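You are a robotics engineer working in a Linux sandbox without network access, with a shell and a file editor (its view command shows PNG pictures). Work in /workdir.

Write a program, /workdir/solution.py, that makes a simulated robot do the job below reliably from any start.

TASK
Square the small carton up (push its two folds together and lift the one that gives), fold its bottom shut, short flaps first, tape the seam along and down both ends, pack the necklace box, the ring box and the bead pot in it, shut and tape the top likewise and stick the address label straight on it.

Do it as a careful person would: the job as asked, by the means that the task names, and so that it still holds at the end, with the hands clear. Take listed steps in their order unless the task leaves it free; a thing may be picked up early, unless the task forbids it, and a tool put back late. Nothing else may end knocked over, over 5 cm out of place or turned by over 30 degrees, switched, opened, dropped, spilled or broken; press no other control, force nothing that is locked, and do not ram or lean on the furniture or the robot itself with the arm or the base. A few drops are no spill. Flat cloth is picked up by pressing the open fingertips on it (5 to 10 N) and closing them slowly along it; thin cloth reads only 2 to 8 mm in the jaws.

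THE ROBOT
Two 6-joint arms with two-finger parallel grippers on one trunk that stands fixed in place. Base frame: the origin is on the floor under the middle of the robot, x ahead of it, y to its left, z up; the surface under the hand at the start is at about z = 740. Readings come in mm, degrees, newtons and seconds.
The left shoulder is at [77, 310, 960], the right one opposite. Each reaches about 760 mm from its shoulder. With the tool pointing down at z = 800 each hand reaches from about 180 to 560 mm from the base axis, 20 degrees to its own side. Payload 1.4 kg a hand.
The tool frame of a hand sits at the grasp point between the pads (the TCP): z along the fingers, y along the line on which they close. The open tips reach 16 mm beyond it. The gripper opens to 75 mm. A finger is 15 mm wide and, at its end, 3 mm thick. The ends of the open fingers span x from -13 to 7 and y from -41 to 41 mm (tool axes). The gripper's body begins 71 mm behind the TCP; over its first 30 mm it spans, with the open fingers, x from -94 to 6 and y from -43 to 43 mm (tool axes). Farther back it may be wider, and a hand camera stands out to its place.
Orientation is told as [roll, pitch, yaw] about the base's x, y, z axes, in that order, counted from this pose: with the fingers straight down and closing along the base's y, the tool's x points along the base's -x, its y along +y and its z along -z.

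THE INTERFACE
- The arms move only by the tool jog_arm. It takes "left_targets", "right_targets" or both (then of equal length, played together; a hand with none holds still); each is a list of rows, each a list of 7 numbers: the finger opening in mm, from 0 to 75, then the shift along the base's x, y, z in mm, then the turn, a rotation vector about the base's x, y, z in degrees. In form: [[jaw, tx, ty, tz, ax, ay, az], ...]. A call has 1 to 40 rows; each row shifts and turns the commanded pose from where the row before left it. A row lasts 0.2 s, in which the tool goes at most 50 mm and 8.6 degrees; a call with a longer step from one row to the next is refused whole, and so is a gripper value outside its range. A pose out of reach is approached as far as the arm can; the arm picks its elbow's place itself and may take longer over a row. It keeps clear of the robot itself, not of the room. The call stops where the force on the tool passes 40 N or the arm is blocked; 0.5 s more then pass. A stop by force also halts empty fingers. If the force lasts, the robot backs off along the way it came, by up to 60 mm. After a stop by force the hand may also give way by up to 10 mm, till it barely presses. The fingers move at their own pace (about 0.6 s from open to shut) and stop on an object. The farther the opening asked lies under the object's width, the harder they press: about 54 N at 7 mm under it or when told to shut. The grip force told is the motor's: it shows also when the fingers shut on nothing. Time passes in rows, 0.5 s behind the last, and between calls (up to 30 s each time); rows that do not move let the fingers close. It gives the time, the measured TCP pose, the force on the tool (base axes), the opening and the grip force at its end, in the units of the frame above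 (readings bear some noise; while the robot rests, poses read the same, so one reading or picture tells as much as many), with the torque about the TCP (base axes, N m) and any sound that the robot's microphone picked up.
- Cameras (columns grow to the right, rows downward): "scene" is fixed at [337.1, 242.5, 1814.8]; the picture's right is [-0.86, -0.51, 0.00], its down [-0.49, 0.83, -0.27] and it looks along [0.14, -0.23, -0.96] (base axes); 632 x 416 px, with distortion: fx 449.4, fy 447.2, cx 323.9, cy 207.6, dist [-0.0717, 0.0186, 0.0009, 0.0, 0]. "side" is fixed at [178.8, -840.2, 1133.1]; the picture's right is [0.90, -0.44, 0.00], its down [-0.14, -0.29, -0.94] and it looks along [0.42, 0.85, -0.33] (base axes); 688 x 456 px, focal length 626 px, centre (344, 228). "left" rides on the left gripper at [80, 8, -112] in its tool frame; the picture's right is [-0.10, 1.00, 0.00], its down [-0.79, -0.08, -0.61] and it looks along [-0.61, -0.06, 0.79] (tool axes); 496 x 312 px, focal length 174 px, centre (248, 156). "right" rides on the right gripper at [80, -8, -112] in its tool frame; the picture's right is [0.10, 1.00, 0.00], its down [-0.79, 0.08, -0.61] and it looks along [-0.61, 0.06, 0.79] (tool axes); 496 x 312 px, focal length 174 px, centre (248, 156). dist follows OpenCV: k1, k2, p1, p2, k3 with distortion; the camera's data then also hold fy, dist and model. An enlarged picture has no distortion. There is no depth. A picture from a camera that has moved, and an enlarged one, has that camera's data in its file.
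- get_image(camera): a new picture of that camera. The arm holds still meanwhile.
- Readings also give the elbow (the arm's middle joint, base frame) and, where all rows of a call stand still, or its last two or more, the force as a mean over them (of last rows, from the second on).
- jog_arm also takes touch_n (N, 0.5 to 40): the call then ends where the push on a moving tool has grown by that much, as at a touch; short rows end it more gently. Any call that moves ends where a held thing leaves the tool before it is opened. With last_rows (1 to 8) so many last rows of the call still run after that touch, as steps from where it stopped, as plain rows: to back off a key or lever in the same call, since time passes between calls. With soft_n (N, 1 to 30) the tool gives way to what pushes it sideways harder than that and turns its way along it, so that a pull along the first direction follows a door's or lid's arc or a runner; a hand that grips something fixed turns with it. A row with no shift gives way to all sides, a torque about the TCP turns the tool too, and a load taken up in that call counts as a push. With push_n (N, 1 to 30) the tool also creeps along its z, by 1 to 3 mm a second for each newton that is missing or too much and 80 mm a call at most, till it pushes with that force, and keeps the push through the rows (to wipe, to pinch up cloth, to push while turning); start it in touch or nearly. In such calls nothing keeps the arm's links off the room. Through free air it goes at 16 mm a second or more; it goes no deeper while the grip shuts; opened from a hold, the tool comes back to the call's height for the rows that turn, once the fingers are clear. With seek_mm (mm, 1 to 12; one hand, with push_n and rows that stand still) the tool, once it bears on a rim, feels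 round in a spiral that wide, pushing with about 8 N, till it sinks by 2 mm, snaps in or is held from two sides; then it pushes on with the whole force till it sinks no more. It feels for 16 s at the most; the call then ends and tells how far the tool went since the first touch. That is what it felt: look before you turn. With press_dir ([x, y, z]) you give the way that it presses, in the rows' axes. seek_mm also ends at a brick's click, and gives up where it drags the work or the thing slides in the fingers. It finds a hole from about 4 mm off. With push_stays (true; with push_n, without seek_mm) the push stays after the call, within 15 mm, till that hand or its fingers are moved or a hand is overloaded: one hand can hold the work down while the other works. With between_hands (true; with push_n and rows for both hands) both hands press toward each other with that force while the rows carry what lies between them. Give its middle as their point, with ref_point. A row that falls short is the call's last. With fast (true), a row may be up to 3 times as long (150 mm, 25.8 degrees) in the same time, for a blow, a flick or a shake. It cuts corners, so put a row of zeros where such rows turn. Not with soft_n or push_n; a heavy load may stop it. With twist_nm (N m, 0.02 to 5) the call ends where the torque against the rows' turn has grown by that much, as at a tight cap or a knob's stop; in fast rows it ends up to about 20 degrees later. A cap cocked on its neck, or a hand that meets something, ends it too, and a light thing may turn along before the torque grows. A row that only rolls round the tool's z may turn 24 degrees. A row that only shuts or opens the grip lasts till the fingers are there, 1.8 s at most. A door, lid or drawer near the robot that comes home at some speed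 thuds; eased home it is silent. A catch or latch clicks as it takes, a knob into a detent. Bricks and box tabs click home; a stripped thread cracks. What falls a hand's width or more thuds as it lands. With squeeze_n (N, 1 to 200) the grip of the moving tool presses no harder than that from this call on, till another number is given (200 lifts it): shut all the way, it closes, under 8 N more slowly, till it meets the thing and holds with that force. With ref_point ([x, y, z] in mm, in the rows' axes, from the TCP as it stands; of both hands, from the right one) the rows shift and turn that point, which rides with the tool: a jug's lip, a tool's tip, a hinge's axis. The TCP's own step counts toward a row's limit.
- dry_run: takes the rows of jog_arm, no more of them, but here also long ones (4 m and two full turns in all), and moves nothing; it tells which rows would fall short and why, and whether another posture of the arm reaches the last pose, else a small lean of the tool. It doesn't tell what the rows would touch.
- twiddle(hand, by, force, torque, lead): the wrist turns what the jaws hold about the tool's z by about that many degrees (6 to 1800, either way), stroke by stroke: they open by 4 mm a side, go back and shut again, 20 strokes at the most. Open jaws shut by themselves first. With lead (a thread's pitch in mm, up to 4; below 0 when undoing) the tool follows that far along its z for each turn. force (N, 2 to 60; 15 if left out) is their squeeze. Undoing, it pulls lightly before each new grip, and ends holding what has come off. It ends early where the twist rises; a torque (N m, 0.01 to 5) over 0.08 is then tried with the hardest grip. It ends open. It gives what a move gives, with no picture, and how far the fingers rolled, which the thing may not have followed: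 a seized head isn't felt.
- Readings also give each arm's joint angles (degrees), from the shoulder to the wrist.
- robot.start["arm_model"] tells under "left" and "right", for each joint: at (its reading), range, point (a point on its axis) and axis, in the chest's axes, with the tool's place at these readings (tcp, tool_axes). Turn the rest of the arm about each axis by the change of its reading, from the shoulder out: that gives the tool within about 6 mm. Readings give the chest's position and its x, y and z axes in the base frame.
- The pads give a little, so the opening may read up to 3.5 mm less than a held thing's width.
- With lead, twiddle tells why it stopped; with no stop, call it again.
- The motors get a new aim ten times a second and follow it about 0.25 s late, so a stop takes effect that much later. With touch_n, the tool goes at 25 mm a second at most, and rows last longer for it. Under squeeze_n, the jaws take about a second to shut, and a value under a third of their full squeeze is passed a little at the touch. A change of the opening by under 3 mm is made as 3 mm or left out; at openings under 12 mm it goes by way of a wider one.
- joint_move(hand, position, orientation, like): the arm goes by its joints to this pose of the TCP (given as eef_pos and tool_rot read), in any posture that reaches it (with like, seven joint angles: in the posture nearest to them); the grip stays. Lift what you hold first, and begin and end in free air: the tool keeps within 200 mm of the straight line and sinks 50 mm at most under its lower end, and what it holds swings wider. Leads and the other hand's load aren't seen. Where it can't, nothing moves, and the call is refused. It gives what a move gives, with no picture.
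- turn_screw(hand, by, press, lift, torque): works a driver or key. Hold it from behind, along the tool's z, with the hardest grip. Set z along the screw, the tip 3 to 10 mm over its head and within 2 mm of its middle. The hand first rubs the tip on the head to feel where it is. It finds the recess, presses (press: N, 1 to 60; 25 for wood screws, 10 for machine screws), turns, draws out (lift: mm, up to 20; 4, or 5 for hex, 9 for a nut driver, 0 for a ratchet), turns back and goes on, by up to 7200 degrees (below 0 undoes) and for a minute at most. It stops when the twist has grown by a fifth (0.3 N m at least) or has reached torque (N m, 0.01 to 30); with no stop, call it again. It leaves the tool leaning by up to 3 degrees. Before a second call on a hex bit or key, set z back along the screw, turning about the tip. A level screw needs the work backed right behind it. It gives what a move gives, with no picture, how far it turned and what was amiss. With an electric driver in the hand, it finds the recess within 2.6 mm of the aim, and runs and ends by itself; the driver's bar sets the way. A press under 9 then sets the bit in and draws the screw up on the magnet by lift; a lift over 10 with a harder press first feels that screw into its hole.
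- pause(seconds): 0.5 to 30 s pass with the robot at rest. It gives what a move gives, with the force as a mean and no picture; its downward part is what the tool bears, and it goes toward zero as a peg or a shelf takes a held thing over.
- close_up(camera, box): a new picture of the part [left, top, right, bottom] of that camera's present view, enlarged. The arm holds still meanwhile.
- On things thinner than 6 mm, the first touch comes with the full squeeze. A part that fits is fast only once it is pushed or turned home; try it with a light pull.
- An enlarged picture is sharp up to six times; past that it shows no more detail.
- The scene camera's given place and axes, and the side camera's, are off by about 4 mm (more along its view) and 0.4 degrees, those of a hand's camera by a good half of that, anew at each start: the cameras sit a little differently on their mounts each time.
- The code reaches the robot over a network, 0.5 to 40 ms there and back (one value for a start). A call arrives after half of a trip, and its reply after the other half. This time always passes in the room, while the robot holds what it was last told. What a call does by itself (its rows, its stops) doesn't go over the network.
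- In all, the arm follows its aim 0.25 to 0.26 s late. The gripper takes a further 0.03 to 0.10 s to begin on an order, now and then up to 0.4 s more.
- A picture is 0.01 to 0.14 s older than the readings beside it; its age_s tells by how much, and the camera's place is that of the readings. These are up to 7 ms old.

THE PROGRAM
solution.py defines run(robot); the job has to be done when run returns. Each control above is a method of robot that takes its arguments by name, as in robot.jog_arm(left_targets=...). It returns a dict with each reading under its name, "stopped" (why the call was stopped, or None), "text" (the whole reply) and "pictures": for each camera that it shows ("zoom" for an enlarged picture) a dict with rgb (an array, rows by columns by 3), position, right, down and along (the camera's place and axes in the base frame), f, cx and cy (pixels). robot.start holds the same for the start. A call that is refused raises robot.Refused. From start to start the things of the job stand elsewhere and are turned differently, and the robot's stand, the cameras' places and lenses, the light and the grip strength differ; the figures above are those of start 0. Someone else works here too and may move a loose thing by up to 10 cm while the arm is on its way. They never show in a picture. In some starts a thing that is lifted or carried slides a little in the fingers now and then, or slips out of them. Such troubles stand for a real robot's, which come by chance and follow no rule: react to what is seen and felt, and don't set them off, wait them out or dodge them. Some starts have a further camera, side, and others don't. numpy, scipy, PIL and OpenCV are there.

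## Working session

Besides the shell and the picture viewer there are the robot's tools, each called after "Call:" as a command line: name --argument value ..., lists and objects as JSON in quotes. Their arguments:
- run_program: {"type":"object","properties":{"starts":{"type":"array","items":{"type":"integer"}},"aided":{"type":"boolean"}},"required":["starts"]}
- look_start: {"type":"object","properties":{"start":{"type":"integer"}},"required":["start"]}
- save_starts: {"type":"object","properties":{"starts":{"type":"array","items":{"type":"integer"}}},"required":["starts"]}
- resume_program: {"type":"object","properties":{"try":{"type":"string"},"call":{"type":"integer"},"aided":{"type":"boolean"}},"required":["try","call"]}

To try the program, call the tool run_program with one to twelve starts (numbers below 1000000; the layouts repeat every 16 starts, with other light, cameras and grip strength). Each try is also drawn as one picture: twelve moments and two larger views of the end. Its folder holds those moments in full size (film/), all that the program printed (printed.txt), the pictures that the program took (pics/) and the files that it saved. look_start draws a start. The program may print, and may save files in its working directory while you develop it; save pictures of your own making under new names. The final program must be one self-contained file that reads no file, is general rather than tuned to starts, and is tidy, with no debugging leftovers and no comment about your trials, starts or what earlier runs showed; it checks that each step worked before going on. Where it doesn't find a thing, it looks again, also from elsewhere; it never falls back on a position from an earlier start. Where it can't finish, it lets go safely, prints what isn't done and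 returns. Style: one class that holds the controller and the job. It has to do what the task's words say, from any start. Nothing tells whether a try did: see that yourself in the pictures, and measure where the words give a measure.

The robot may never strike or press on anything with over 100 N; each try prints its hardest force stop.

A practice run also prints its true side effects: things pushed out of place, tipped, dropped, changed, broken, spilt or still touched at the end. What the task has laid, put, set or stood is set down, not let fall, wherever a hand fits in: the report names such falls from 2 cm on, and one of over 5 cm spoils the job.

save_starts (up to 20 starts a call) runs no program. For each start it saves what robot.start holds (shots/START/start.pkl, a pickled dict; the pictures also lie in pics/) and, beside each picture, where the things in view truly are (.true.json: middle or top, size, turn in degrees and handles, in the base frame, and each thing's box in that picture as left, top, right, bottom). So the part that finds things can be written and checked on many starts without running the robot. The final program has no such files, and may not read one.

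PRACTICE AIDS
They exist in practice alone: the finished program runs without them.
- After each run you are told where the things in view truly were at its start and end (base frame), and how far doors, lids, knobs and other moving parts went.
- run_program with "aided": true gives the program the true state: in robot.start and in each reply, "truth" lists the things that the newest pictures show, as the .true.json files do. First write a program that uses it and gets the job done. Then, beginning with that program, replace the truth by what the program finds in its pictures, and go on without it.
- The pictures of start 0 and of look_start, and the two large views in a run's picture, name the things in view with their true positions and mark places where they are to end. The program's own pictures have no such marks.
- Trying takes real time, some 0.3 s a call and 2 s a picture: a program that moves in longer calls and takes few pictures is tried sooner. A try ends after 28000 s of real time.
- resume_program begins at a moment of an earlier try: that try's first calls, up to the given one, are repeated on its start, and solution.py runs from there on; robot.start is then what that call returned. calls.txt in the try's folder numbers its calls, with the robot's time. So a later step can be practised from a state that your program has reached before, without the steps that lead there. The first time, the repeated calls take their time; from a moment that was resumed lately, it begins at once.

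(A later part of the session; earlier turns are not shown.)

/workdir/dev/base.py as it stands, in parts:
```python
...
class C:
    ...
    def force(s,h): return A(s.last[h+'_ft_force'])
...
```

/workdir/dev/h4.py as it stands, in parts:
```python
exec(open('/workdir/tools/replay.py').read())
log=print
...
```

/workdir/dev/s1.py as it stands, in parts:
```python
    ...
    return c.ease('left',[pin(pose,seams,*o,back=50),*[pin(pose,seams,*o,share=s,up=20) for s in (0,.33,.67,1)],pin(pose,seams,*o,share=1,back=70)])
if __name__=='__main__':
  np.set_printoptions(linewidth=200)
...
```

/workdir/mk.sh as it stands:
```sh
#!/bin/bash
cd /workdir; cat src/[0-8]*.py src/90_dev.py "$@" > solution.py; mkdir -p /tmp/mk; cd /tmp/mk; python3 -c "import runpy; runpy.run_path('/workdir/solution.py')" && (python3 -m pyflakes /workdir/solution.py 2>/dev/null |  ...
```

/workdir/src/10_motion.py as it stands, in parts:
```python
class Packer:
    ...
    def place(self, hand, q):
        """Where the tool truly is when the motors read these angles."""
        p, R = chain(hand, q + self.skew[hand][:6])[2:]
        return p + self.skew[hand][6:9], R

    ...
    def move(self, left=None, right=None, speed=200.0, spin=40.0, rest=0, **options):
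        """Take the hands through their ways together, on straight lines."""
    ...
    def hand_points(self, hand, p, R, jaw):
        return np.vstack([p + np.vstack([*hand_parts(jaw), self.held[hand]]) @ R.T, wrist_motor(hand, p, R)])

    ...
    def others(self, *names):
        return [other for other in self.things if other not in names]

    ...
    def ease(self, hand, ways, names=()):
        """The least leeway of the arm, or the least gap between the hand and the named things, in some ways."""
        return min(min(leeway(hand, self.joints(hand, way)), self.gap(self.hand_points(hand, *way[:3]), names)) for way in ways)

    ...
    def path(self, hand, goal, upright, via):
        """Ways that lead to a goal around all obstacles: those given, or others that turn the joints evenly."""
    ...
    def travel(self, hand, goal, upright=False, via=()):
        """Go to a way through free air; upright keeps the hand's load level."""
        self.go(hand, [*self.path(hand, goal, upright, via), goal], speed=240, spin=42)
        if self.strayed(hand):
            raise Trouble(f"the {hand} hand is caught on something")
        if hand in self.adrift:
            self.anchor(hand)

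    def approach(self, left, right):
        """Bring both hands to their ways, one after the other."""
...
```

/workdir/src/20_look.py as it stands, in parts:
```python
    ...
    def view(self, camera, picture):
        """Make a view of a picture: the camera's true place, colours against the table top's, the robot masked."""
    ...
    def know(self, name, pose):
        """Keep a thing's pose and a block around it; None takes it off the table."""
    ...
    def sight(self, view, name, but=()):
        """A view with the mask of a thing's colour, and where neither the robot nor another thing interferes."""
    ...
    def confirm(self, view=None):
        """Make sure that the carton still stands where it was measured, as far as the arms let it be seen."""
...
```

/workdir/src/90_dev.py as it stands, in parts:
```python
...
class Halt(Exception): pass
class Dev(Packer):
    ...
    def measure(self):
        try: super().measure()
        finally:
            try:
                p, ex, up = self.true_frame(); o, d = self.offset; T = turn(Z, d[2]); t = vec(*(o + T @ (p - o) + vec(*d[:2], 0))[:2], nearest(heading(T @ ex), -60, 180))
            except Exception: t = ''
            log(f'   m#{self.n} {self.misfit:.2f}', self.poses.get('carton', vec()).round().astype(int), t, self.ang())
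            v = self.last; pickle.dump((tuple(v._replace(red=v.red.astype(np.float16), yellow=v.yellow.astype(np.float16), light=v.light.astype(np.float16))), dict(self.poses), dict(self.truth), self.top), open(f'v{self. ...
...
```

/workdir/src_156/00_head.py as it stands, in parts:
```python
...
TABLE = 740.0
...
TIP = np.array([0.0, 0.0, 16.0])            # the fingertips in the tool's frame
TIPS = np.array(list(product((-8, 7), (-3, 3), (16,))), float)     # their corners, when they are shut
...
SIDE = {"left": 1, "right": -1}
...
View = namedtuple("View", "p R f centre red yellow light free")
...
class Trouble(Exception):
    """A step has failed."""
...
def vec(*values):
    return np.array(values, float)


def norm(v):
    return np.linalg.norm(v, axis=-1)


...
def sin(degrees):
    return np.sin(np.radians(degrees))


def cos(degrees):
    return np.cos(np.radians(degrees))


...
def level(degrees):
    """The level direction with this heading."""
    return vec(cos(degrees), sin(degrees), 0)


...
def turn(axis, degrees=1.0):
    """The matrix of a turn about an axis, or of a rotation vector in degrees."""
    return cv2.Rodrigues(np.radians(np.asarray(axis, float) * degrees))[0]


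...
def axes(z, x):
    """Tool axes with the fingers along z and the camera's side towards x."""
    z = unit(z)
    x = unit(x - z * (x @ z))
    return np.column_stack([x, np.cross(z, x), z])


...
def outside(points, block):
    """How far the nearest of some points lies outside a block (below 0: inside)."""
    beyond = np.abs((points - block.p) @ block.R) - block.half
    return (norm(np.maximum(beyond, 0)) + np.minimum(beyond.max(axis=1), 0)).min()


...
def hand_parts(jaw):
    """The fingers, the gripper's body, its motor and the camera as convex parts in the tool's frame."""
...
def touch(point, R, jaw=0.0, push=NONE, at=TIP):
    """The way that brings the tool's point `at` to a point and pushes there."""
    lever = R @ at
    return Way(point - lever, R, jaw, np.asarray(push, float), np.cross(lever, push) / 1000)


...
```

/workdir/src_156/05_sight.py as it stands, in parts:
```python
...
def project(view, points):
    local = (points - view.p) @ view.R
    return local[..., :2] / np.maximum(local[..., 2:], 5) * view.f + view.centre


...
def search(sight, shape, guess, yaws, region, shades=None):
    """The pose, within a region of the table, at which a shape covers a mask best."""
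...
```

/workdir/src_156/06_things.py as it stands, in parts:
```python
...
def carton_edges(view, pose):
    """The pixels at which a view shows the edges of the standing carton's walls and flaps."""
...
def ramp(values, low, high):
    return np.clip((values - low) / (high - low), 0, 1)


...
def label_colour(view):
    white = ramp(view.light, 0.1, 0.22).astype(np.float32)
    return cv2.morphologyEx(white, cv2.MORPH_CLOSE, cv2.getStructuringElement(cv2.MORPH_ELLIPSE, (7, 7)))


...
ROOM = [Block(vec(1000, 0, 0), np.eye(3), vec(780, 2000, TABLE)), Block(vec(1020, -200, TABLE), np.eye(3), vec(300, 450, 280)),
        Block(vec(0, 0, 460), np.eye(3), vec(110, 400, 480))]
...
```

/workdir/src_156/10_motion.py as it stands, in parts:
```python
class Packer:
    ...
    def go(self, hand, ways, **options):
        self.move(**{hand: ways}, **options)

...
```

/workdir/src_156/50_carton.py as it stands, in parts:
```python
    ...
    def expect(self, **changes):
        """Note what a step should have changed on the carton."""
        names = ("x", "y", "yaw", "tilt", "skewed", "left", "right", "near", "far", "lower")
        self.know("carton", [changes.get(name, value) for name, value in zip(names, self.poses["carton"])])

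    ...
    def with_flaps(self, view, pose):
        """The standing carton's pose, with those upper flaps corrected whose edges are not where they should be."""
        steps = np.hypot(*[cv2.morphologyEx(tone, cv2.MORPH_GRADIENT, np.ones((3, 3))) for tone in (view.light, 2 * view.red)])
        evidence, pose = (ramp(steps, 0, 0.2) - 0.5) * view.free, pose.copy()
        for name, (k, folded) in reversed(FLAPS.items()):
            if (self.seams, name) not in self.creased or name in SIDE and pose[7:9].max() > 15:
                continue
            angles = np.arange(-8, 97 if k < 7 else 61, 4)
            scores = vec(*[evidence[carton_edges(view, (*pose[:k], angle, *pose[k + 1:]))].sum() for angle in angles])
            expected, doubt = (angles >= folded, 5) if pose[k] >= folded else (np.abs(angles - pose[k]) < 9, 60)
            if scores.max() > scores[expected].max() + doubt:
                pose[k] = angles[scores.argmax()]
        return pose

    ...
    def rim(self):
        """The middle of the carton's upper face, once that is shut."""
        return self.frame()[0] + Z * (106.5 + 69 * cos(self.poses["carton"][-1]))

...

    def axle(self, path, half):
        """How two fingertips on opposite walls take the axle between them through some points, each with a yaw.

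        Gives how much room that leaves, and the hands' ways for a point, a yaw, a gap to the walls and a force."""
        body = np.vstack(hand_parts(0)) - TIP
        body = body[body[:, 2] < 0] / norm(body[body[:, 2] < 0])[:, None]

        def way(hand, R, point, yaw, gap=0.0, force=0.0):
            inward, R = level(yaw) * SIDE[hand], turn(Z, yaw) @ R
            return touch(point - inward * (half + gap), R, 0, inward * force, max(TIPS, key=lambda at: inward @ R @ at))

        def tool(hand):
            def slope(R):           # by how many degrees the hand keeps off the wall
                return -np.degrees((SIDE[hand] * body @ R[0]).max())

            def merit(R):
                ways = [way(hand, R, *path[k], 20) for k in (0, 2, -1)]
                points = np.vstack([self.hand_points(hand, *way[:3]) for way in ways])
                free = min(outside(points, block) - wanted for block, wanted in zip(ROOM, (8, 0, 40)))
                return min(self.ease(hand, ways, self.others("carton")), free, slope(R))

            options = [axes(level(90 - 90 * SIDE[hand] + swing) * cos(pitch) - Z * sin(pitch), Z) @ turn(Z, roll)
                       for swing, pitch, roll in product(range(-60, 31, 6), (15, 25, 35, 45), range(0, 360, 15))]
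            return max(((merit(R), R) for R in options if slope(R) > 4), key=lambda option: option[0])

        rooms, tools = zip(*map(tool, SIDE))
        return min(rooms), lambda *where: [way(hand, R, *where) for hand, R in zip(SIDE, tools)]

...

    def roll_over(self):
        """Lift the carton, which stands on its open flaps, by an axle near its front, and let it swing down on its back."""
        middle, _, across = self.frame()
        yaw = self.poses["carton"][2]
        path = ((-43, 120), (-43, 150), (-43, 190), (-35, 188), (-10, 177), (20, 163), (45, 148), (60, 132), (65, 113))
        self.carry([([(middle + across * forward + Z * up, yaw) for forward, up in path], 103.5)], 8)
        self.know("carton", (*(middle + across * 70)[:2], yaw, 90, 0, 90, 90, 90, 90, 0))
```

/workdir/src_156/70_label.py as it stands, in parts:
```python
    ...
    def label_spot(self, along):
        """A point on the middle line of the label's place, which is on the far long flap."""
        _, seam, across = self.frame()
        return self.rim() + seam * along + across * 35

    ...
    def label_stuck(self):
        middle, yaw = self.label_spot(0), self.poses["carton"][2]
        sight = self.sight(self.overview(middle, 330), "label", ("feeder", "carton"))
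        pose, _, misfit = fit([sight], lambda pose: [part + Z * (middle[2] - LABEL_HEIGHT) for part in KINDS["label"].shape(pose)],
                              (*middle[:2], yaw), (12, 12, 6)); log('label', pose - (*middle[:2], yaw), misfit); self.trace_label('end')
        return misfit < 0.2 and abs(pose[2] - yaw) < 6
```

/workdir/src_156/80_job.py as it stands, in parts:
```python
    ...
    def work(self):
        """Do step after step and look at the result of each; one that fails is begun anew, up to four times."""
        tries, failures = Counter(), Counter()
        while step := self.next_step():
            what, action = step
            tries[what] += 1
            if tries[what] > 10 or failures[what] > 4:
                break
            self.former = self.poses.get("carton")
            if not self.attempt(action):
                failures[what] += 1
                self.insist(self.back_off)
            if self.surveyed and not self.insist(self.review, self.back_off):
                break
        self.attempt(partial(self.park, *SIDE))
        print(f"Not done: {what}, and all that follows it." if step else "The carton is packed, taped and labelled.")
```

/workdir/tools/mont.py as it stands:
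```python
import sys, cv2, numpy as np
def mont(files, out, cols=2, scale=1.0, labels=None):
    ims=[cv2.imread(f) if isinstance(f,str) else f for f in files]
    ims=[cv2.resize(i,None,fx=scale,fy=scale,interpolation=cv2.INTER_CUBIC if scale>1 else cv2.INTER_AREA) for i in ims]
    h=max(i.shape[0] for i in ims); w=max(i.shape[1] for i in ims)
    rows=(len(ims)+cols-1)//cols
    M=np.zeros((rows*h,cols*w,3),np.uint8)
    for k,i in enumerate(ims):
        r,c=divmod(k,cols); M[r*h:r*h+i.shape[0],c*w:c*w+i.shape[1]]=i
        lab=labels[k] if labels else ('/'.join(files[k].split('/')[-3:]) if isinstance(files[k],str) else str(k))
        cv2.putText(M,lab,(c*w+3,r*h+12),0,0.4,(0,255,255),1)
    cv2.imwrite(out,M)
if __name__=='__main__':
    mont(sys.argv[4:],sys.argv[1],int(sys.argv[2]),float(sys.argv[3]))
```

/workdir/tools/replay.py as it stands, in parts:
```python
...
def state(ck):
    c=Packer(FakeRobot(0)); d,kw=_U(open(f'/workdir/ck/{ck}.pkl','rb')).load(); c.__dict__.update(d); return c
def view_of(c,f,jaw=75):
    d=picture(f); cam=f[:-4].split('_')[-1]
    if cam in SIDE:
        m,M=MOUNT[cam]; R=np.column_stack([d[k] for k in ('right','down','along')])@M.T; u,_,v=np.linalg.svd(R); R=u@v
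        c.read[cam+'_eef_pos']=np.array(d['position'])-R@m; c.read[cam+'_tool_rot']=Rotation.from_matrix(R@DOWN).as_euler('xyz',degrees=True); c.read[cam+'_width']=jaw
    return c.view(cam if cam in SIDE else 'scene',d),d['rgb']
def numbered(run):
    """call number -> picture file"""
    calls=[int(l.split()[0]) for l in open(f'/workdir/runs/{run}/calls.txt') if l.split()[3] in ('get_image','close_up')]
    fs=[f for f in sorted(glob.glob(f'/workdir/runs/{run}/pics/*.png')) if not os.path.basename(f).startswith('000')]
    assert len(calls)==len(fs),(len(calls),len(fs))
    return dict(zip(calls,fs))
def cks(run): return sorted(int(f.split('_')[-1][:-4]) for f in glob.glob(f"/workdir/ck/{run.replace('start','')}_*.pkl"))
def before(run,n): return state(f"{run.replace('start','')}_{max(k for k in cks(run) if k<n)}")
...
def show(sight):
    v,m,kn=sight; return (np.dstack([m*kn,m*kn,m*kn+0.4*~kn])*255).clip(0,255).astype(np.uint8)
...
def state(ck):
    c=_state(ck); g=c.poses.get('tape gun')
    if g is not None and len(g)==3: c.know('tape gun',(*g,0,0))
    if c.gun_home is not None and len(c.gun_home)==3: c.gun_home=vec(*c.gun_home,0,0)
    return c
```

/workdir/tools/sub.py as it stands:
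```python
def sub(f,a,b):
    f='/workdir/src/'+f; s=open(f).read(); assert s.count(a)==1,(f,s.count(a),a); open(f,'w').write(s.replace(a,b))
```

```bash
cd /workdir; cat > dev/m9.py <<'EOF'
exec(open('/workdir/tools/replay.py').read())
import sys,re
log=lambda *a:print('     ',*a)
def load(f):
    v,poses,truth,top=pickle.load(open(f,'rb')); v=View(*v); v=v._replace(red=v.red.astype(np.float32),yellow=v.yellow.astype(np.float32),light=v.light.astype(np.float32)); return v,poses,top
def test(run,n,expected=None):
    v,poses,top=load(f'/workdir/runs/{run}/v{n:03d}.pkl'); c=before(run,n)
    try:
        nxt=state(f"{run.replace('start','')}_{min(k for k in cks(run) if k>=n)}"); c.creased=nxt.creased; c.packed=nxt.packed
    except Exception: pass
    c.former=c.poses.get('carton'); c.poses={}; c.things={}
    for k,p in poses.items(): c.know(k,p)
    if 'carton' not in c.poses: return
    if expected is not None: c.know('carton',expected)
    e=c.poses['carton'].copy(); c.overview=lambda *a:v; c.misfit=9
    try: c.measure()
    except Trouble as t: print('TROUBLE',t)
    return c,e,v
if __name__=='__main__':
  for run in sys.argv[1:]:
    for d in sorted(glob.glob(f'/workdir/runs/{run}_start*')):
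        r=os.path.basename(d); out=[]
        for f in sorted(glob.glob(d+'/v*.pkl')):
            n=int(f[-7:-4])
            if not before(r,n).packed: continue
            x=test(r,n)
            if x: c,e,v=x; d_=c.poses['carton']-e; out.append(f"{n}:{c.misfit:.2f}"+(f"{d_.round().astype(int)}" if np.abs(d_).max()>2.5 else ''))
        print(r,*out,flush=True)
EOF
(python3 dev/m9.py 153 > /tmp/m9a.txt &  python3 dev/m9.py 150 > /tmp/m9b.txt; wait); cat /tmp/m9a.txt /tmp/m9b.txt | cut -c1-250
```

```text
153_start100 422:0.04 462:0.05 472:0.05 482:0.05 501:0.04 515:0.03 526:0.04 616:0.03 624:0.03 663:0.03 665:0.03 686:0.03
153_start101 360:0.05 366:0.05 387:0.05 424:0.05 434:0.07 444:0.06 452:0.06 460:0.06 468:0.06 476:0.06 484:0.06
153_start102 418:0.05 440:0.05 450:0.05 460:0.05 479:0.06 493:0.05 504:0.05 595:0.04 603:0.04 642:0.05 644:0.05 665:0.06
153_start91 452:0.03 491:0.04 501:0.03 511:0.03 530:0.04 544:0.04 555:0.03 642:0.02 650:0.02 688:0.06 690:0.06 713:0.06
153_start92
153_start93
153_start94 424:0.04 460:0.04 470:0.04 480:0.03 499:0.03 513:0.04 524:0.04 620:0.02 628:0.02 666:0.05 668:0.06 690:0.05
153_start95 420:0.05 426:0.05 448:0.05 471:0.05 482:0.05 492:0.05 511:0.05 525:0.05 536:0.05 618:0.04 626:0.04 666:0.05 672:0.05 682:0.05 692:0.05 702:0.05 712:0.05
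153_start96 414:0.04 452:0.04 462:0.04 472:0.04 491:0.03 505:0.03 516:0.03 600:0.02 608:0.02 645:0.03 647:0.03 668:0.03
153_start97 492:0.02 529:0.02 539:0.02 549:0.02 568:0.02 582:0.02 593:0.01[ 1 -5  1  0  1  0  0  0  0  0] 598:0.01[ 1 -6  1  0  0  0  0  0  0  0] 603:0.01[ 0 -6  1  0  1  0  0  0  0  0]
153_start98 384:0.06[ 0  0  0  0 -3  0  0  0  0  0] 424:0.05 434:0.05 444:0.05 463:0.05 477:0.05 488:0.05 575:0.04 583:0.04[ 2 -1 -1  0  3  0  0  0  0  0] 620:0.05[1 2 0 0 3 0 0 0 0 0] 622:0.05 642:0.05
153_start99 423:0.05 437:0.04 475:0.05 485:0.05 495:0.05 514:0.05 528:0.04 539:0.04 625:0.03 633:0.03 672:0.03 674:0.04 694:0.03[0 1 0 0 3 0 0 0 0 0]Traceback (most recent call last):
  File "/workdir/dev/m9.py", line 25, in <module>
    if not before(r,n).packed: continue
           ~~~~~~^^^^^
  File "<string>", line 27, in before
ValueError: max() iterable argument is empty
```

```bash
cd /workdir; grep -v 't#' runs/153_start101/log.txt | tail -32 | cut -c1-200; cat > /tmp/t1.py <<'EOF'
__name__='x'
exec(open('/workdir/dev/m9.py').read())
c=before('153_start101',434); e=c.poses['carton'].copy(); e[6]=70; e[4]=0
c,e,v=test('153_start101',434,e); print(e,c.poses['carton'],c.misfit)
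steps = np.hypot(*[cv2.morphologyEx(tone, cv2.MORPH_GRADIENT, np.ones((3, 3))) for tone in (v.light, 2 * v.red)])
ev=(ramp(steps, 0, 0.2) - 0.5) * v.free
pose=c.poses['carton']
for a in range(-8,97,4): p=pose.copy(); p[6]=a; print(a,round(float(ev[carton_edges(v,p)].sum())),end='; ')
rgb=cv2.imread(numbered('153_start101')[434]); p=pose.copy(); p[6]=28; a=rgb.copy(); a[carton_edges(v,p)]=(0,0,255); p[6]=72; b=rgb.copy(); b[carton_edges(v,p)]=(0,0,255)
cv2.imwrite('/workdir/view/a.png',np.vstack([np.hstack([rgb,cv2.cvtColor(((ev+0.5)*255).astype(np.uint8),cv2.COLOR_GRAY2BGR)]),np.hstack([a,b])]))
EOF
python3 /tmp/t1.py
```

```text
down -21 [-4.2 -0.1 -2.8]
inside bead pot [-28.3 -25.8 -27. ] 0.0 0.2
   m#424 0.09 [ 491 -189  -51    0   -1    0    0    0   -3   90]  wall None bot None None None None top None None None None
STEP #425 883s fold the top's right flap
confirm 165
   flaps [ 495.5 -191.8  -52.1    0.    -1.3    0.    28.     0.    -3.    90. ] against [ 495.5 -191.8  -52.1    0.    -1.3    0.    70.     0.    -3.    90. ]
   m#434 0.17 [ 494 -190  -52    0   -2    0   28    0   -3   90]  wall None bot None None None None top None None None None
STEP #435 914s fold the top's right flap
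confirm 0
   m#444 0.23 [ 527 -223  -48    0   -1    0   70    0   -3   90]  wall None bot None None None None top None None None None
STEP #445 946s slide the carton to where it can fold the top's left flap
axle 4 -6.1
TROUBLE #446 the left arm can't reach its goal ['slide:1487', 'carry:1475', 'approach:722', 'travel:709', 'path:671']
   m#452 0.15 [ 527 -223  -48    0    0    0   70    0   -3   90]  wall None bot None None None None top None None None None
STEP #453 972s slide the carton to where it can fold the top's left flap
axle 4 -6.1
TROUBLE #454 the left arm can't reach its goal ['slide:1487', 'carry:1475', 'approach:722', 'travel:709', 'path:671']
   m#460 0.14 [ 528 -223  -48    0   -2    0   70    0   -3   90]  wall None bot None None None None top None None None None
STEP #461 998s slide the carton to where it can fold the top's left flap
axle 4 -6.1
TROUBLE #462 the left arm can't reach its goal ['slide:1487', 'carry:1475', 'approach:722', 'travel:709', 'path:671']
   m#468 0.15 [ 528 -223  -48    0   -2    0   70    0   -3   90]  wall None bot None None None None top None None None None
STEP #469 1024s slide the carton to where it can fold the top's left flap
axle 4 -6.1
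TROUBLE #470 the left arm can't reach its goal ['slide:1487', 'carry:1475', 'approach:722', 'travel:709', 'path:671']
   m#476 0.15 [ 527 -223  -48    0   -1    0   70    0   -3   90]  wall None bot None None None None top None None None None
STEP #477 1050s slide the carton to where it can fold the top's left flap
axle 4 -6.1
TROUBLE #478 the left arm can't reach its goal ['slide:1487', 'carry:1475', 'approach:722', 'travel:709', 'path:671']
   m#484 0.15 [ 527 -223  -48    0   -1    0   70    0   -3   90]  wall None bot None None None None top None None None None
STEP #485 1076s slide the carton to where it can fold the top's left flap
END cpu 150.12
[ 491.1 -189.1  -51.3    0.     0.     0.    70.     0.    -3.    90. ] [ 495.4 -191.8  -52.3    0.    -0.5    0.    70.     0.    -3.    90. ] 0.058792084
-8 1204; -4 1196; 0 1192; 4 1185; 8 1181; 12 1182; 16 1183; 20 1184; 24 1234; 28 1446; 32 1445; 36 1405; 40 1382; 44 1374; 48 1362; 52 1353; 56 1349; 60 1353; 64 1399; 68 1435; 72 1442; 76 1433; 80 1429; 84 1427; 88 1429; 92 1429; 96 1421; 
```

View /workdir/view/a.png

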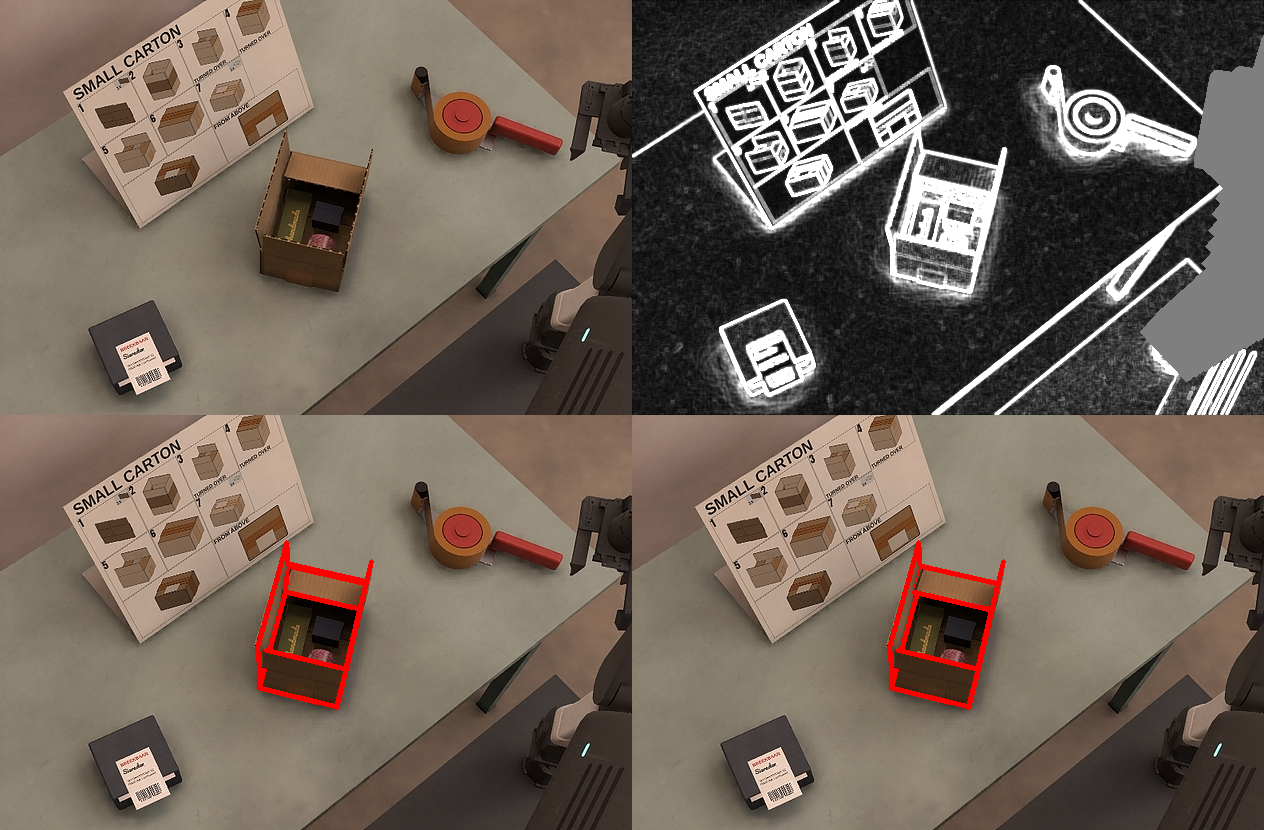

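```bash
cd /workdir; cat > /tmp/e2.py <<'EOF'
exec(open('/workdir/tools/sub.py').read())
sub('50_carton.py','(angles >= folded, 5) if','(angles >= folded, 30) if')
s=open('/workdir/src/50_carton.py').read()
a=s.index('    def axle(self'); b=s.index('    def roll_over(self')
new='''    def prod(self, hand, path, half):
        """How a fingertip on a wall takes its end of an axle through some points, each with a yaw.

        Gives how much room that leaves, and the hand's way for a point, a yaw, a gap to the wall and a force."""
        body = np.vstack(hand_parts(0)) - TIP
        body = body[body[:, 2] < 0] / norm(body[body[:, 2] < 0])[:, None]

        def way(R, point, yaw, gap=0.0, force=0.0):
            inward, R = level(yaw) * SIDE[hand], turn(Z, yaw) @ R
            return touch(point - inward * (half + gap), R, 0, inward * force, max(TIPS, key=lambda at: inward @ R @ at))

        def slope(R):           # by how many degrees the hand keeps off the wall
            return -np.degrees((SIDE[hand] * body @ R[0]).max())

        def merit(R):
            ways = [way(R, *path[k], 20) for k in (0, 2, -1)]
            points = np.vstack([self.hand_points(hand, *way[:3]) for way in ways])
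            free = min(outside(points, block) - wanted for block, wanted in zip(ROOM, (8, 0, 40)))
            return min(self.ease(hand, ways, self.others("carton")), free, slope(R))

        options = [axes(level(90 - 90 * SIDE[hand] + swing) * cos(pitch) - Z * sin(pitch), Z) @ turn(Z, roll)
                   for swing, pitch, roll in product(range(-60, 31, 6), (15, 25, 35, 45), range(0, 360, 15))]
        room, R = max(((merit(R), R) for R in options if slope(R) > 4), key=lambda option: option[0])
        return room, partial(way, R)

    def carry(self, options, force):
        """Move the carton between two fingertips; the options are paths for the axle, each with half of its length.

        Gives whether there was room for one of them."""
        found = []
        for path, half in options:
            rooms, hands = zip(*[self.prod(hand, path, half) for hand in SIDE])
            found.append((min(rooms), hands, path))
            if min(rooms) > 5:
                break
        room, hands, path = max(found, key=lambda option: option[0]); log('axle', len(found), room)
        if room < 0.5:
            return False

        def ways(*where):
            return [way(*where) for way in hands]

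        self.approach(*ways(*path[0], 22))
        self.move(*ways(*path[0], 8), speed=80)
        self.move(*ways(*path[0], 0, force), speed=30, rest=1)
        self.move(*zip(*[ways(*step, 0, force) for step in path]), speed=50, rest=1)
        self.move(*zip(ways(*path[-1]), ways(*path[-1], 22)), speed=70)
        return True

    def slide(self, goal):
        """Slide the carton to a place, by its ends or else by its long walls."""
        height, holds = self.rim()[2] - 55, ((0, -25, 103.5), (-90, 0, 73.5), (-90, -50, 73.5), (0, 20, 103.5))
        if self.poses["carton"][3]:
            height, holds = TABLE + 65, ((0, 0, 103.5), (0, -30, 103.5), (0, 30, 103.5))
        line = np.linspace(self.poses["carton"][:3], goal, 5)
        if not self.carry([([(vec(x, y, height) + aside * level(yaw + swing + 90), yaw + swing) for x, y, yaw in line], half)
                           for swing, aside, half in holds], 5):
            return self.shove(goal)
        self.expect(x=goal[0], y=goal[1], yaw=goal[2])

    def shove(self, goal):
        """Push a carton that only one hand reaches some way towards a place."""
        x, y, yaw, tilt, *_, lower = self.poses["carton"]
        start, found = vec(x, y, TABLE + (65 if tilt else 55 + 30 * cos(lower))), []
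        for hand, (swing, half) in product(SIDE, ((0, 103.5), (-90, 73.5))[:1 if tilt else 2]):
            inward = level(yaw + swing) * SIDE[hand]
            length = min(inward[:2] @ (goal[:2] - (x, y)), 80)
            if length > 8:
                path = [(start + inward * along, yaw + swing) for along in np.linspace(0, length, 5)]
                room, way = self.prod(hand, path, half)
                found += [(length, hand, way, path)] * bool(room > 1)
        if not found:
            raise Trouble("the carton is out of reach")
        _, hand, way, path = max(found, key=lambda option: option[0]); log('shove', hand, path[0], path[-1])
        self.travel(hand, way(*path[0], 22))
        self.confirm()
        self.go(hand, [way(*path[0], 8), *(way(*step, 0, 1) for step in path)], speed=40, rest=1)
        self.expect(x=path[-1][0][0], y=path[-1][0][1])
        self.go(hand, [way(*path[-1]), way(*path[-1], 22)], speed=70)

'''
open('/workdir/src/50_carton.py','w').write(s[:a]+new+s[b:])
sub('50_carton.py','''        self.carry([([(middle + across * forward + Z * up, yaw) for forward, up in path], 103.5)], 8)
''','''        if not self.carry([([(middle + across * forward + Z * up, yaw) for forward, up in path], 103.5)], 8):
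            raise Trouble("there is no room to roll the carton over")
''')
sub('80_job.py','if tries[what] > 10 or failures[what] > 4:','if tries[what] > 20 or failures[what] > 8:')
sub('80_job.py','begun anew, up to four times','begun anew, up to eight times')
EOF
python3 /tmp/e2.py; grep -h '^axle' runs/15[03]_start*/log.txt runs/143_start*/log.txt runs/137_start*/log.txt | awk '{print $3}' | sort -n | head -20 | tr '\n' ' '; grep -h '^label' runs/1[345]*_start*/log.txt | awk '{print $NF}' | sort -n | tr '\n' ' '; grep -v 't#' runs/153_start95/log.txt | tail -32 | head -14| cut -c1-200
```

```text
-6.1 -6.1 -6.1 -6.1 -6.1 5.45 5.74 5.74 5.93 6.08 6.55 6.55 6.76 6.76 6.76 6.76 6.76 6.76 6.76 6.76 0.01 0.01 0.01 0.01 0.01 0.01 0.01 0.01 0.01 0.01 0.02 0.02 0.02 0.02 0.03 0.03 0.03 0.03 0.04 0.04 0.09 0.34    !#587 heard: rip
   !#589 heard: rip
   !#597 heard: rip
   !#599 heard: rip
   !#601 heard: rip
   !#603 heard: snap
SLID [-1.5 -5.7  0.   0.   0.   6.7] 0.01
   m#618 0.12 [ 445 -106  -38    0    5   90   90   90   90   90]  wall None bot None None None None top None None None None
tape [11 10 10 10 10 10 10 11 10 11 11 11 11 11 12 12 12 13 14 14 14 15 14 15 18]
tape [22 21 20 22 22 23 22 21]
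tape [18 18 18 18 18 17 17 17]
   m#626 0.12 [ 445 -106  -38    0    4   90   90   90   90   90]  wall None bot None None None None top None None None None
STEP #627 1228s stick the label on
confirm 0
```

```bash
cd /workdir; cat > dev/l9.py <<'EOF'
exec(open('/workdir/tools/replay.py').read())
import sys,re
tiles=[]
for d in sorted(glob.glob('/workdir/runs/153_start*')+glob.glob('/workdir/runs/137_start*')):
    r=os.path.basename(d); L=open(d+'/log.txt').read().split('\n')
    ks=[i for i,l in enumerate(L) if l.startswith('label ')]
    if not ks: continue
    n=int(re.search(r'm#(\d+)',[l for l in L[:ks[0]] if 'm#' in l][-1]).group(1))+1
    N=numbered(r); c=before(r,n); p=pickle.load(open(d+f'/v{n-1:03d}.pkl','rb'))[1]['carton']; c.know('carton',p)
    v,rgb=view_of(c,N[n]); middle=c.label_spot(0); yaw=p[2]
    c.overview=lambda *a:v; c.trace_label=lambda *a:None; out=[]; log=lambda *a:out.append(a)
    c.know('label',None); c.label_stuck(); u=project(v,middle).astype(int)
    patch=v.light[u[1]-30:u[1]+30,u[0]-30:u[0]+30]
    print(r,n,out[0][1],round(out[0][2],3),'white',np.percentile(patch,80).round(2),'top',np.percentile(v.light[v.free],99.5).round(2),'tint',np.exp(c.tints['scene'][2]).round()-6)
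    tiles.append(np.hstack([rgb[max(u[1]-90,0):,max(u[0]-90,0):][:180,:180],show(c.sight(v,'label',('feeder','carton')))[max(u[1]-90,0):,max(u[0]-90,0):][:180,:180]]))
tiles=[cv2.resize(t,(360,180)) for t in tiles]; tiles+=[0*tiles[0]]*(-len(tiles)%4)
cv2.imwrite('/workdir/view/a.png',np.vstack([np.hstack(tiles[i:i+4]) for i in range(0,len(tiles),4)])[...,::-1])
EOF
python3 dev/l9.py
```

```text
137_start81 622 [ 5.3 -1.   0.2] 0.01 white 0.44 top 0.44 tint 136.0
137_start85 533 [-2.1  3.6  0.4] 0.037 white 0.39 top 0.39 tint 171.0
137_start87 601 [-0.3 -0.5 -0.2] 0.027 white 0.41 top 0.41 tint 144.0
137_start88 635 [-2.5  1.6 -1.8] 0.04 white 0.42 top 0.43 tint 143.0
153_start100 664 [-0.   0.5 -2.2] 0.011 white 0.44 top 0.44 tint 129.0
153_start102 643 [-1.4  2.  -1.3] 0.016 white 0.44 top 0.44 tint 135.0
153_start91 689 [-1.9  2.   0.3] 0.017 white 0.46 top 0.46 tint 138.0
153_start94 667 [-4.6 -1.2  0.1] 0.022 white 0.44 top 0.45 tint 150.0
153_start95 667 [ 0.9 -1.3 -1.1] 0.344 white 0.21 top 0.21 tint 205.0
153_start96 646 [-4.6  1.3 -0.3] 0.021 white 0.46 top 0.47 tint 141.0
153_start98 621 [ 0.2  4.7 -0.2] 0.029 white 0.42 top 0.42 tint 140.0
153_start99 673 [ 2.2  1.7 -1. ] 0.01 white 0.45 top 0.45 tint 127.0
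```

View /workdir/view/a.png

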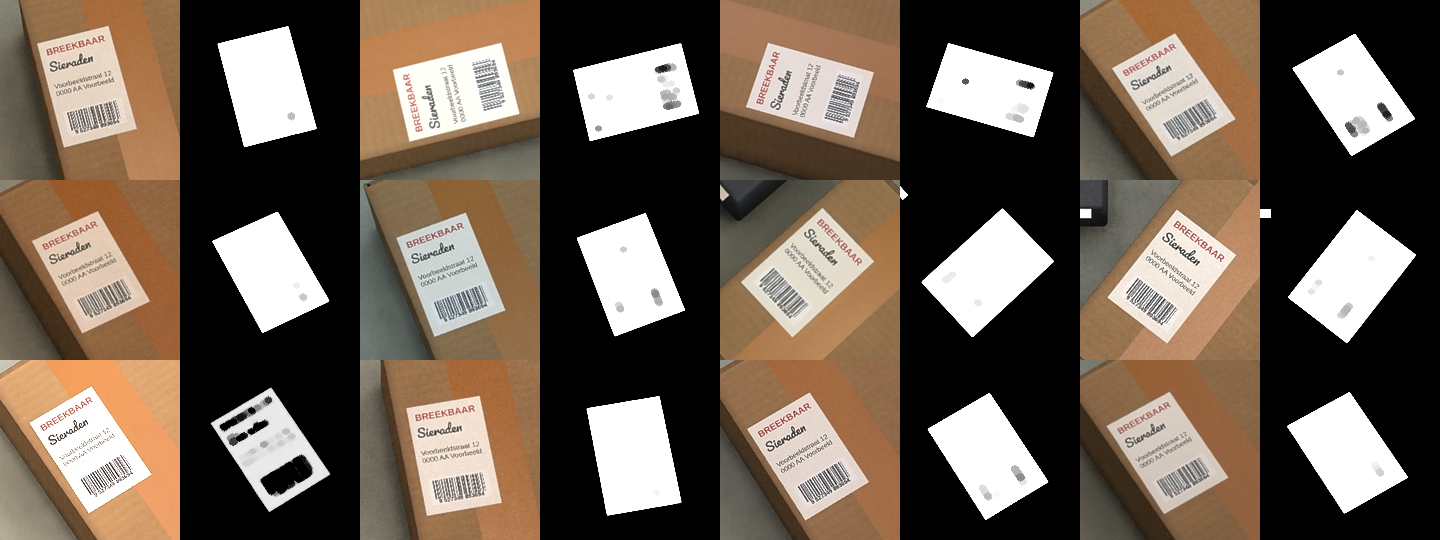

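```bash
cd /workdir; cat > /tmp/e3.py <<'EOF'
exec(open('/workdir/tools/sub.py').read())
sub('06_things.py','''    white = ramp(view.light, 0.1, 0.22).astype(np.float32)
    return cv2.morphologyEx(white, cv2.MORPH_CLOSE, cv2.getStructuringElement(cv2.MORPH_ELLIPSE, (7, 7)))
''','''    """The label is white, as far as the exposure lets that show, and its print counts as part of it."""
    top = max(view.light.max(), 0.05)
    white = ramp(view.light, min(0.1, 0.45 * top), min(0.22, 0.85 * top)).astype(np.float32)
    white = cv2.morphologyEx(white, cv2.MORPH_CLOSE, cv2.getStructuringElement(cv2.MORPH_ELLIPSE, (7, 7)))
    _, regions, stats, _ = cv2.connectedComponentsWithStats((white < 0.9).astype(np.uint8))
    return np.where(stats[regions, cv2.CC_STAT_AREA] < 2500, 1, white)
''')
EOF
python3 /tmp/e3.py; python3 dev/l9.py; grep -v 't#' runs/153_start92/log.txt | tail -60 | grep -v 'heard: rip' | cut -c1-200; sed -n 1,60p runs/156_start92/log.txt | cut -c1-200 | head -30
```

```text
137_start81 622 [ 5.3 -1.   0.2] 0.008 white 0.44 top 0.44 tint 136.0
137_start85 533 [-2.1  3.6  0.4] 0.008 white 0.39 top 0.39 tint 171.0
137_start87 601 [-0.3 -0.5 -0.2] 0.009 white 0.41 top 0.41 tint 144.0
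137_start88 635 [-2.4  1.6 -1.8] 0.009 white 0.42 top 0.43 tint 143.0
153_start100 664 [-0.   0.5 -2.1] 0.01 white 0.44 top 0.44 tint 129.0
153_start102 643 [-1.4  2.  -1.3] 0.008 white 0.44 top 0.44 tint 135.0
153_start91 689 [-1.9  2.   0.3] 0.017 white 0.46 top 0.46 tint 138.0
153_start94 667 [-4.6 -1.2  0.1] 0.017 white 0.44 top 0.45 tint 150.0
153_start95 667 [ 1.  -1.4 -1.2] 0.044 white 0.21 top 0.21 tint 205.0
153_start96 646 [-4.6  1.3 -0.3] 0.021 white 0.46 top 0.47 tint 141.0
153_start98 621 [ 0.3  4.6 -0.2] 0.02 white 0.42 top 0.42 tint 140.0
153_start99 673 [ 2.2  1.7 -1. ] 0.009 white 0.45 top 0.45 tint 127.0
axle 1 6.76
confirm 0
   m#188 0.06 [ 441 -108  -37    0    1   85   85   38   38    0]  wall None bot None None None None top None None None None
STEP #189 426s tape the bottom
seen tape gun [ 453.5 -563.4   20.9    0.     0. ] 0.01
seen tape gun [ 451.5 -565.3   20.7    0.     0. ] 0.01
   !#203 heard: thud
   !#203 stopped in row 3 (right hand): the held thing left the tool; the commanded pose is now the measured one
TROUBLE #203 an arm was stopped (stopped in row 3 (right hand): the held thing left the tool; the commanded pose is now the measured one) ['tape:1814', 'tape_seam:1774', 'approach:722', 'travel:709', 
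   m#212 0.06 [405 -81 -39   0   2  85  85  38  38   0]  wall None bot None None None None top None None None None
STEP #213 475s find the tape gun
   m#215 0.06 [405 -81 -39   0   2  85  85  38  38   0]  wall None bot None None None None top None None None None
STEP #216 475s lay the tape gun ready
tow [ 751.9 -258.6  103.8    0.     0. ] [ 430.  -430.   103.8    0.     0. ]
   m#223 0.06 [405 -81 -39   0   0  85  85  38  38   0]  wall None bot None None None None top None None None None
STEP #224 498s lay the tape gun ready
seen tape gun [ 477.  -418.9   79.3    0.     0. ] 0.02
seen tape gun [ 476.2 -421.4   79.2    0.     0. ] 0.02
   m#244 0.06 [405 -81 -39   0   2  85  85  38  38   0]  wall None bot None None None None top None None None None
STEP #245 526s slide the carton to where it can tape the bottom
axle 1 7.9
confirm 0
   m#255 0.06 [ 443 -104  -37    0    0   85   85   38   38    0]  wall None bot None None None None top None None None None
STEP #256 560s tape the bottom
seen tape gun [ 449.2 -564.7   20.8    0.     0. ] 0.01
seen tape gun [ 448.1 -566.5   20.7    0.     0. ] 0.01
   !#268 stopped in row 6 (right hand): the held thing left the tool; the commanded pose is now the measured one
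TROUBLE #268 an arm was stopped (stopped in row 6 (right hand): the held thing left the tool; the commanded pose is now the measured one) ['tape:1814', 'tape_seam:1772', 'carry_gun:1656', 'travel:709'
   m#277 0.06 [ 443 -104  -37    0    0   85   85   38   38    0]  wall None bot None None None None top None None None None
STEP #278 601s find the tape gun
   m#280 0.06 [ 443 -104  -37    0    1   85   85   38   38    0]  wall None bot None None None None top None None None None
STEP #281 601s tape the bottom
seen tape gun [ 464.5 -551.7   58.1    0.     0. ] 0.02
seen tape gun [ 463.1 -553.6   58.     0.     0. ] 0.02
   !#294 stopped in row 15 (right hand): the held thing left the tool; the commanded pose is now the measured one
TROUBLE #294 an arm was stopped (stopped in row 15 (right hand): the held thing left the tool; the commanded pose is now the measured one) ['tape:1814', 'tape_seam:1772', 'carry_gun:1656', 'travel:709
   m#303 0.06 [ 443 -104  -37    0    1   85   85   38   38    0]  wall None bot None None None None top None None None None
STEP #304 644s find the tape gun
   m#306 0.06 [ 444 -104  -37    0    1   85   85   38   38    0]  wall None bot None None None None top None None None None
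STEP #307 644s lay the tape gun ready
seen tape gun [ 483.8 -409.8  143.5    0.     0. ] 0.05
seen tape gun [ 482.4 -411.   143.3    0.     0. ] 0.05
SLID [ 11.7  22.1   0.    0.    0.  -24.7] 0.05
   m#327 0.06 [ 443 -104  -37    0    1   85   85   38   38    0]  wall None bot None None None None top None None None None
STEP #328 674s tape the bottom
seen tape gun [ 457.5 -556.9   40.7    0.     0. ] 0.01
seen tape gun [ 455.8 -559.2   40.6    0.     0. ] 0.01
   !#337 stopped in row 1 (right hand): the held thing left the tool; the commanded pose is now the measured one
TROUBLE #337 an arm was stopped (stopped in row 1 (right hand): the held thing left the tool; the commanded pose is now the measured one) ['tape:1814', 'tape_seam:1771', 'lift_gun:1620', 'pick:1037', 
   m#348 0.06 [ 443 -104  -37    0    0   85   85   38   38    0]  wall None bot None None None None top None None None None
STEP #349 711s tape the bottom
seen tape gun [ 458.7 -556.7   41.2    0.     0. ] 0.02
seen tape gun [ 458.6 -557.7   41.5    0.     0. ] 0.01
confirm 0
   !#366 stopped in row 25 (left hand): the arm was blocked (hand on something outside); the commanded pose is now the measured one
TROUBLE #366 an arm was stopped (stopped in row 25 (left hand): the arm was blocked (hand on something outside); the commanded pose is now the measured one) ['tape:1814', 'tape_seam:1775', 'go:589', '
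   m#383 0.07 [ 432 -104  -39    0    3   85   85   38   38    0]  wall None bot None None None None top None None None None
moved tape gun [ 468.4 -559.5   43.4    0.     0. ] 0.09
STEP #384 780s tape the bottom
END cpu 53.77
STEP #349 711s tape the bottom
seen tape gun [ 459.3 -557.5   41.3    0.     0. ] 0.02
seen tape gun [ 458.4 -557.6   41.5    0.     0. ] 0.01
      t#360 took tape gun 21.8 53.1
      t#in hand [-0.7 -2.6  1.7  0.3  0.   2.4] 0.01 [ 0.4 -5.5 -1.7]
confirm 0
   !#367 stopped in row 25 (left hand): the arm was blocked (hand on something outside); the commanded pose is now the measured one
TROUBLE #367 an arm was stopped (stopped in row 25 (left hand): the arm was blocked (hand on something outside); the commanded pose is now the measured one) ['tape:1814', 'tape_seam:1775', 'go:589', '
      t#in hand [-2.5 -0.4  0.8  0.3  0.2 -0.9] 0.01 [ 2.6  3.4 -0. ]
   m#384 0.07 [ 432 -103  -38    0    3   85   85   38   38    0]  wall 89.5 bot 87 87 46 46 top -1 1 1 1
STEP #385 780s tape the bottom
seen tape gun [ 464.5 -563.5   42.1    0.     0. ] 0.02
seen tape gun [ 463.2 -562.5   42.2    0.     0. ] 0.02
seen tape gun [ 463.7 -563.1   42.3    0.     0. ] 0.01
      t#398 took tape gun 21.8 53.1
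      t#in hand [-0.1 -1.4  3.7 -0.2 -0.5  2.4] 0.01 [-0.5 -6.4 -5.4]
confirm 0
      t#in hand [-0.4 -2.   3.8 -0.3 -0.8  2.1] 0.01 [-0.4 -4.9 -6.7]
      t#407 [135. -46.  92.] -1.3 [139.4   3.3 -44.6] F [-1.3 -1.4 -1.4]
      t#in hand [-0.3 -2.3  3.3 -0.3 -0.7  2.6] 0.01 [-0.5 -6.2 -5.7]
      t#409 [122. -46.  92.] -1.6 [130.1   0.8 -42.5] F [-2.  -0.5  0.6]
      t#in hand [-0.5 -2.3  4.1 -0.2 -0.7  2.3] 0.01 [-0.2 -5.4 -6.4]
      t#411 [115.5 -46.   92. ] -2.1 [129.7   1.2 -42.1] F [-1.8  0.6 -1.5]
      t#in hand [-0.3 -2.5  4.  -0.3 -0.8  2.1] 0.01 [-0.4 -4.4 -6.6]
   !#413 heard: rip
      t#413 [115.5 -46.   92.   -5. ] -2.9 [124.    1.9 -42.6] F [-2.7  1.5  1.6]
      t#in hand [-0.2 -2.5  3.8  0.  -0.6  2.5] 0.01 [-0.5 -5.8 -5.8]
   !#415 heard: rip
      t#415 [115.5 -18.   90.   -5.   -1. ] -3.9 [124.4   2.6 -13.9] F [-4.5  0.4  0.7]
      t#in hand [-0.3 -2.4  3.9 -0.2 -0.3  2.1] 0.01 [-0.1 -4.6 -4.9]
```

```bash
cd /workdir; cat dev/split.py; grep -n "^36[3-8] " runs/156_start92/calls.txt | cut -c1-300; ls runs/156_start92/ runs/156_start92/film | head -40
```

```text
def main(c,n):
    c.restore(CK[n]); c.adrift=set(); mv=c.move
    def move(left=None,right=None,**kw):
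        names=[f.name for f in traceback.extract_stack()]
        if SPLIT not in names or 'travel' in names: return mv(left,right,**kw)
        L,R=[[] if w is None else [w] if isinstance(w,Way) else list(w) for w in (left,right)]
        for k in range(max(len(L),len(R))):
            try: mv(L[min(k,len(L)-1)] if L else None,R[min(k,len(R)-1)] if R else None,**kw)
            finally: c.show(hands=[h for h,w in zip(SIDE,(L,R)) if w]); c.trace('   ')
    c.move=move; c.work()
363:363 739.5 s get_image
364:364 740.9 s jog_arm
365:365 741.7 s jog_arm
366:366 741.8 s close_up
367:367 747.9 s jog_arm
368:368 750.2 s jog_arm
runs/156_start92/:
calls.txt
film
film.png
log.txt
pics
printed.txt
solution.py
v384.pkl
v472.pkl
v480.pkl

runs/156_start92/film:
00_0s.png
01_30s.png
02_77s.png
03_105s.png
04_155s.png
05_209s.png
06_305s.png
07_382s.png
08_534s.png
09_665s.png
10_866s.png
11_927s.png
```

```bash
cd /workdir; cat > dev/a.py <<'EOF'
CK={'92':'153_92_349'}
STOP[0]='trouble'
SPLIT='tape_seam'
_nt=Dev.note_tape
def _halt(self,*a): raise Halt()
Dev.note_tape=_halt
EOF
./mk.sh dev/a.py dev/split.py
```

```text
built
```

Call:
resume_program --try "153_start92" --call 349 --aided true

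```text
start 92: the program ran to its end; ended at 753 s after 38 calls; force stops 0; side effects: order carton back bottom is still touched; order carton front bottom is still touched; order gun is still touched; picture: runs/157_start92/film.png
truly, at the start (base frame, mm): necklace box middle [336.0, 152.0, 753.0], turned 171.0 degrees; small carton inside top [393.0, -50.0, 813.0], turned -106.0 degrees; ring box middle [367.0, 334.0, 758.0], turned 117.0 degrees; bead pot middle [475.0, 218.0, 767.0], turned -163.0 degrees; address label middle [570.0, 131.0, 815.0], turned -81.0 degrees; small carton back bottom flap middle [313.0, -173.0, 751.0], turned to 0.0 degrees (shut 90.0, open 0.0); small carton right bottom flap middle [309.0, -203.0, 744.0], turned to -0.0 degrees (shut 90.0, open 0.0); small carton front bottom flap middle [353.0, -38.0, 742.0], turned to 0.0 degrees (shut 90.0, open 0.0); small carton back wall middle [396.0, -197.0, 751.0], turned to 178.0 degrees (shut 90.0, open 0.0); small carton left bottom flap middle [365.0, -11.0, 748.0], turned to 0.0 degrees (shut 90.0, open 0.0); small carton right wall middle [388.0, -226.0, 744.0], turned to 2.0 degrees (shut 90.0, open 0.0); small carton left wall middle [444.0, -34.0, 748.0], turned to 2.0 degrees (shut 90.0, open 0.0); small carton back top flap middle [479.0, -221.0, 751.0], turned to 0.0 degrees (shut 90.0, open 0.0); small carton right top flap middle [467.0, -249.0, 744.0], turned to -0.0 degrees (shut 90.0, open 0.0); small carton front top flap middle [519.0, -87.0, 742.0], turned to 0.0 degrees (shut 90.0, open 0.0); small carton left top flap middle [523.0, -57.0, 748.0], turned to 0.0 degrees (shut 90.0, open 0.0)
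truly, at the end (base frame, mm): small carton middle [392.0, -165.0, 861.0], turned -37.0 degrees; necklace box middle [336.0, 152.0, 753.0], turned 171.0 degrees; small carton inside top [435.0, -108.0, 906.0], turned -37.0 degrees; ring box middle [367.0, 334.0, 758.0], turned 117.0 degrees; bead pot middle [475.0, 218.0, 767.0], turned -163.0 degrees; address label middle [570.0, 131.0, 815.0], turned -81.0 degrees; small carton back bottom flap middle [458.0, -80.0, 912.0], turned to 90.3 degrees (shut 90.0, open 0.0); small carton front bottom flap middle [413.0, -137.0, 912.0], turned to 90.3 degrees (shut 90.0, open 0.0); small carton right bottom flap middle [489.0, -148.0, 908.0], turned to 90.0 degrees (shut 90.0, open 0.0); small carton left bottom flap middle [382.0, -69.0, 908.0], turned to 90.0 degrees (shut 90.0, open 0.0); red tape gun middle [582.0, -220.0, 1008.0], turned 123.0 degrees; small carton back wall middle [479.0, -52.0, 861.0], turned to 90.8 degrees (shut 90.0, open 0.0); small carton right wall middle [517.0, -170.0, 861.0], turned to 89.2 degrees (shut 90.0, open 0.0); small carton left wall middle [354.0, -47.0, 861.0], turned to 89.2 degrees (shut 90.0, open 0.0); small carton back top flap middle [479.0, -52.0, 775.0], turned to 1.1 degrees (shut 90.0, open 0.0); small carton front top flap middle [392.0, -165.0, 775.0], turned to 0.9 degrees (shut 90.0, open 0.0)
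truly, parts that move: small carton back bottom flap turns from 90 (shut) to 0 (open) degrees: 0 at the start, 0 to 90.3 on the way, 90.3 at the end; small carton right bottom flap turns from 90 (shut) to 0 (open) degrees: -0 at the start, -0 to 90 on the way, 90 at the end; small carton front bottom flap turns from 90 (shut) to 0 (open) degrees: 0 at the start, 0 to 90.3 on the way, 90.3 at the end; small carton back wall turns from 90 (shut) to 0 (open) degrees: 178 at the start, 90.8 to 178 on the way, 90.8 at the end; small carton left bottom flap turns from 90 (shut) to 0 (open) degrees: 0 at the start, 0 to 90 on the way, 90 at the end; small carton right wall turns from 90 (shut) to 0 (open) degrees: 2 at the start, 2 to 89.2 on the way, 89.2 at the end; small carton left wall turns from 90 (shut) to 0 (open) degrees: 2 at the start, 2 to 89.2 on the way, 89.2 at the end; small carton back top flap turns from 90 (shut) to 0 (open) degrees: 0 at the start, 0 to 1.1 on the way, 1.1 at the end
```

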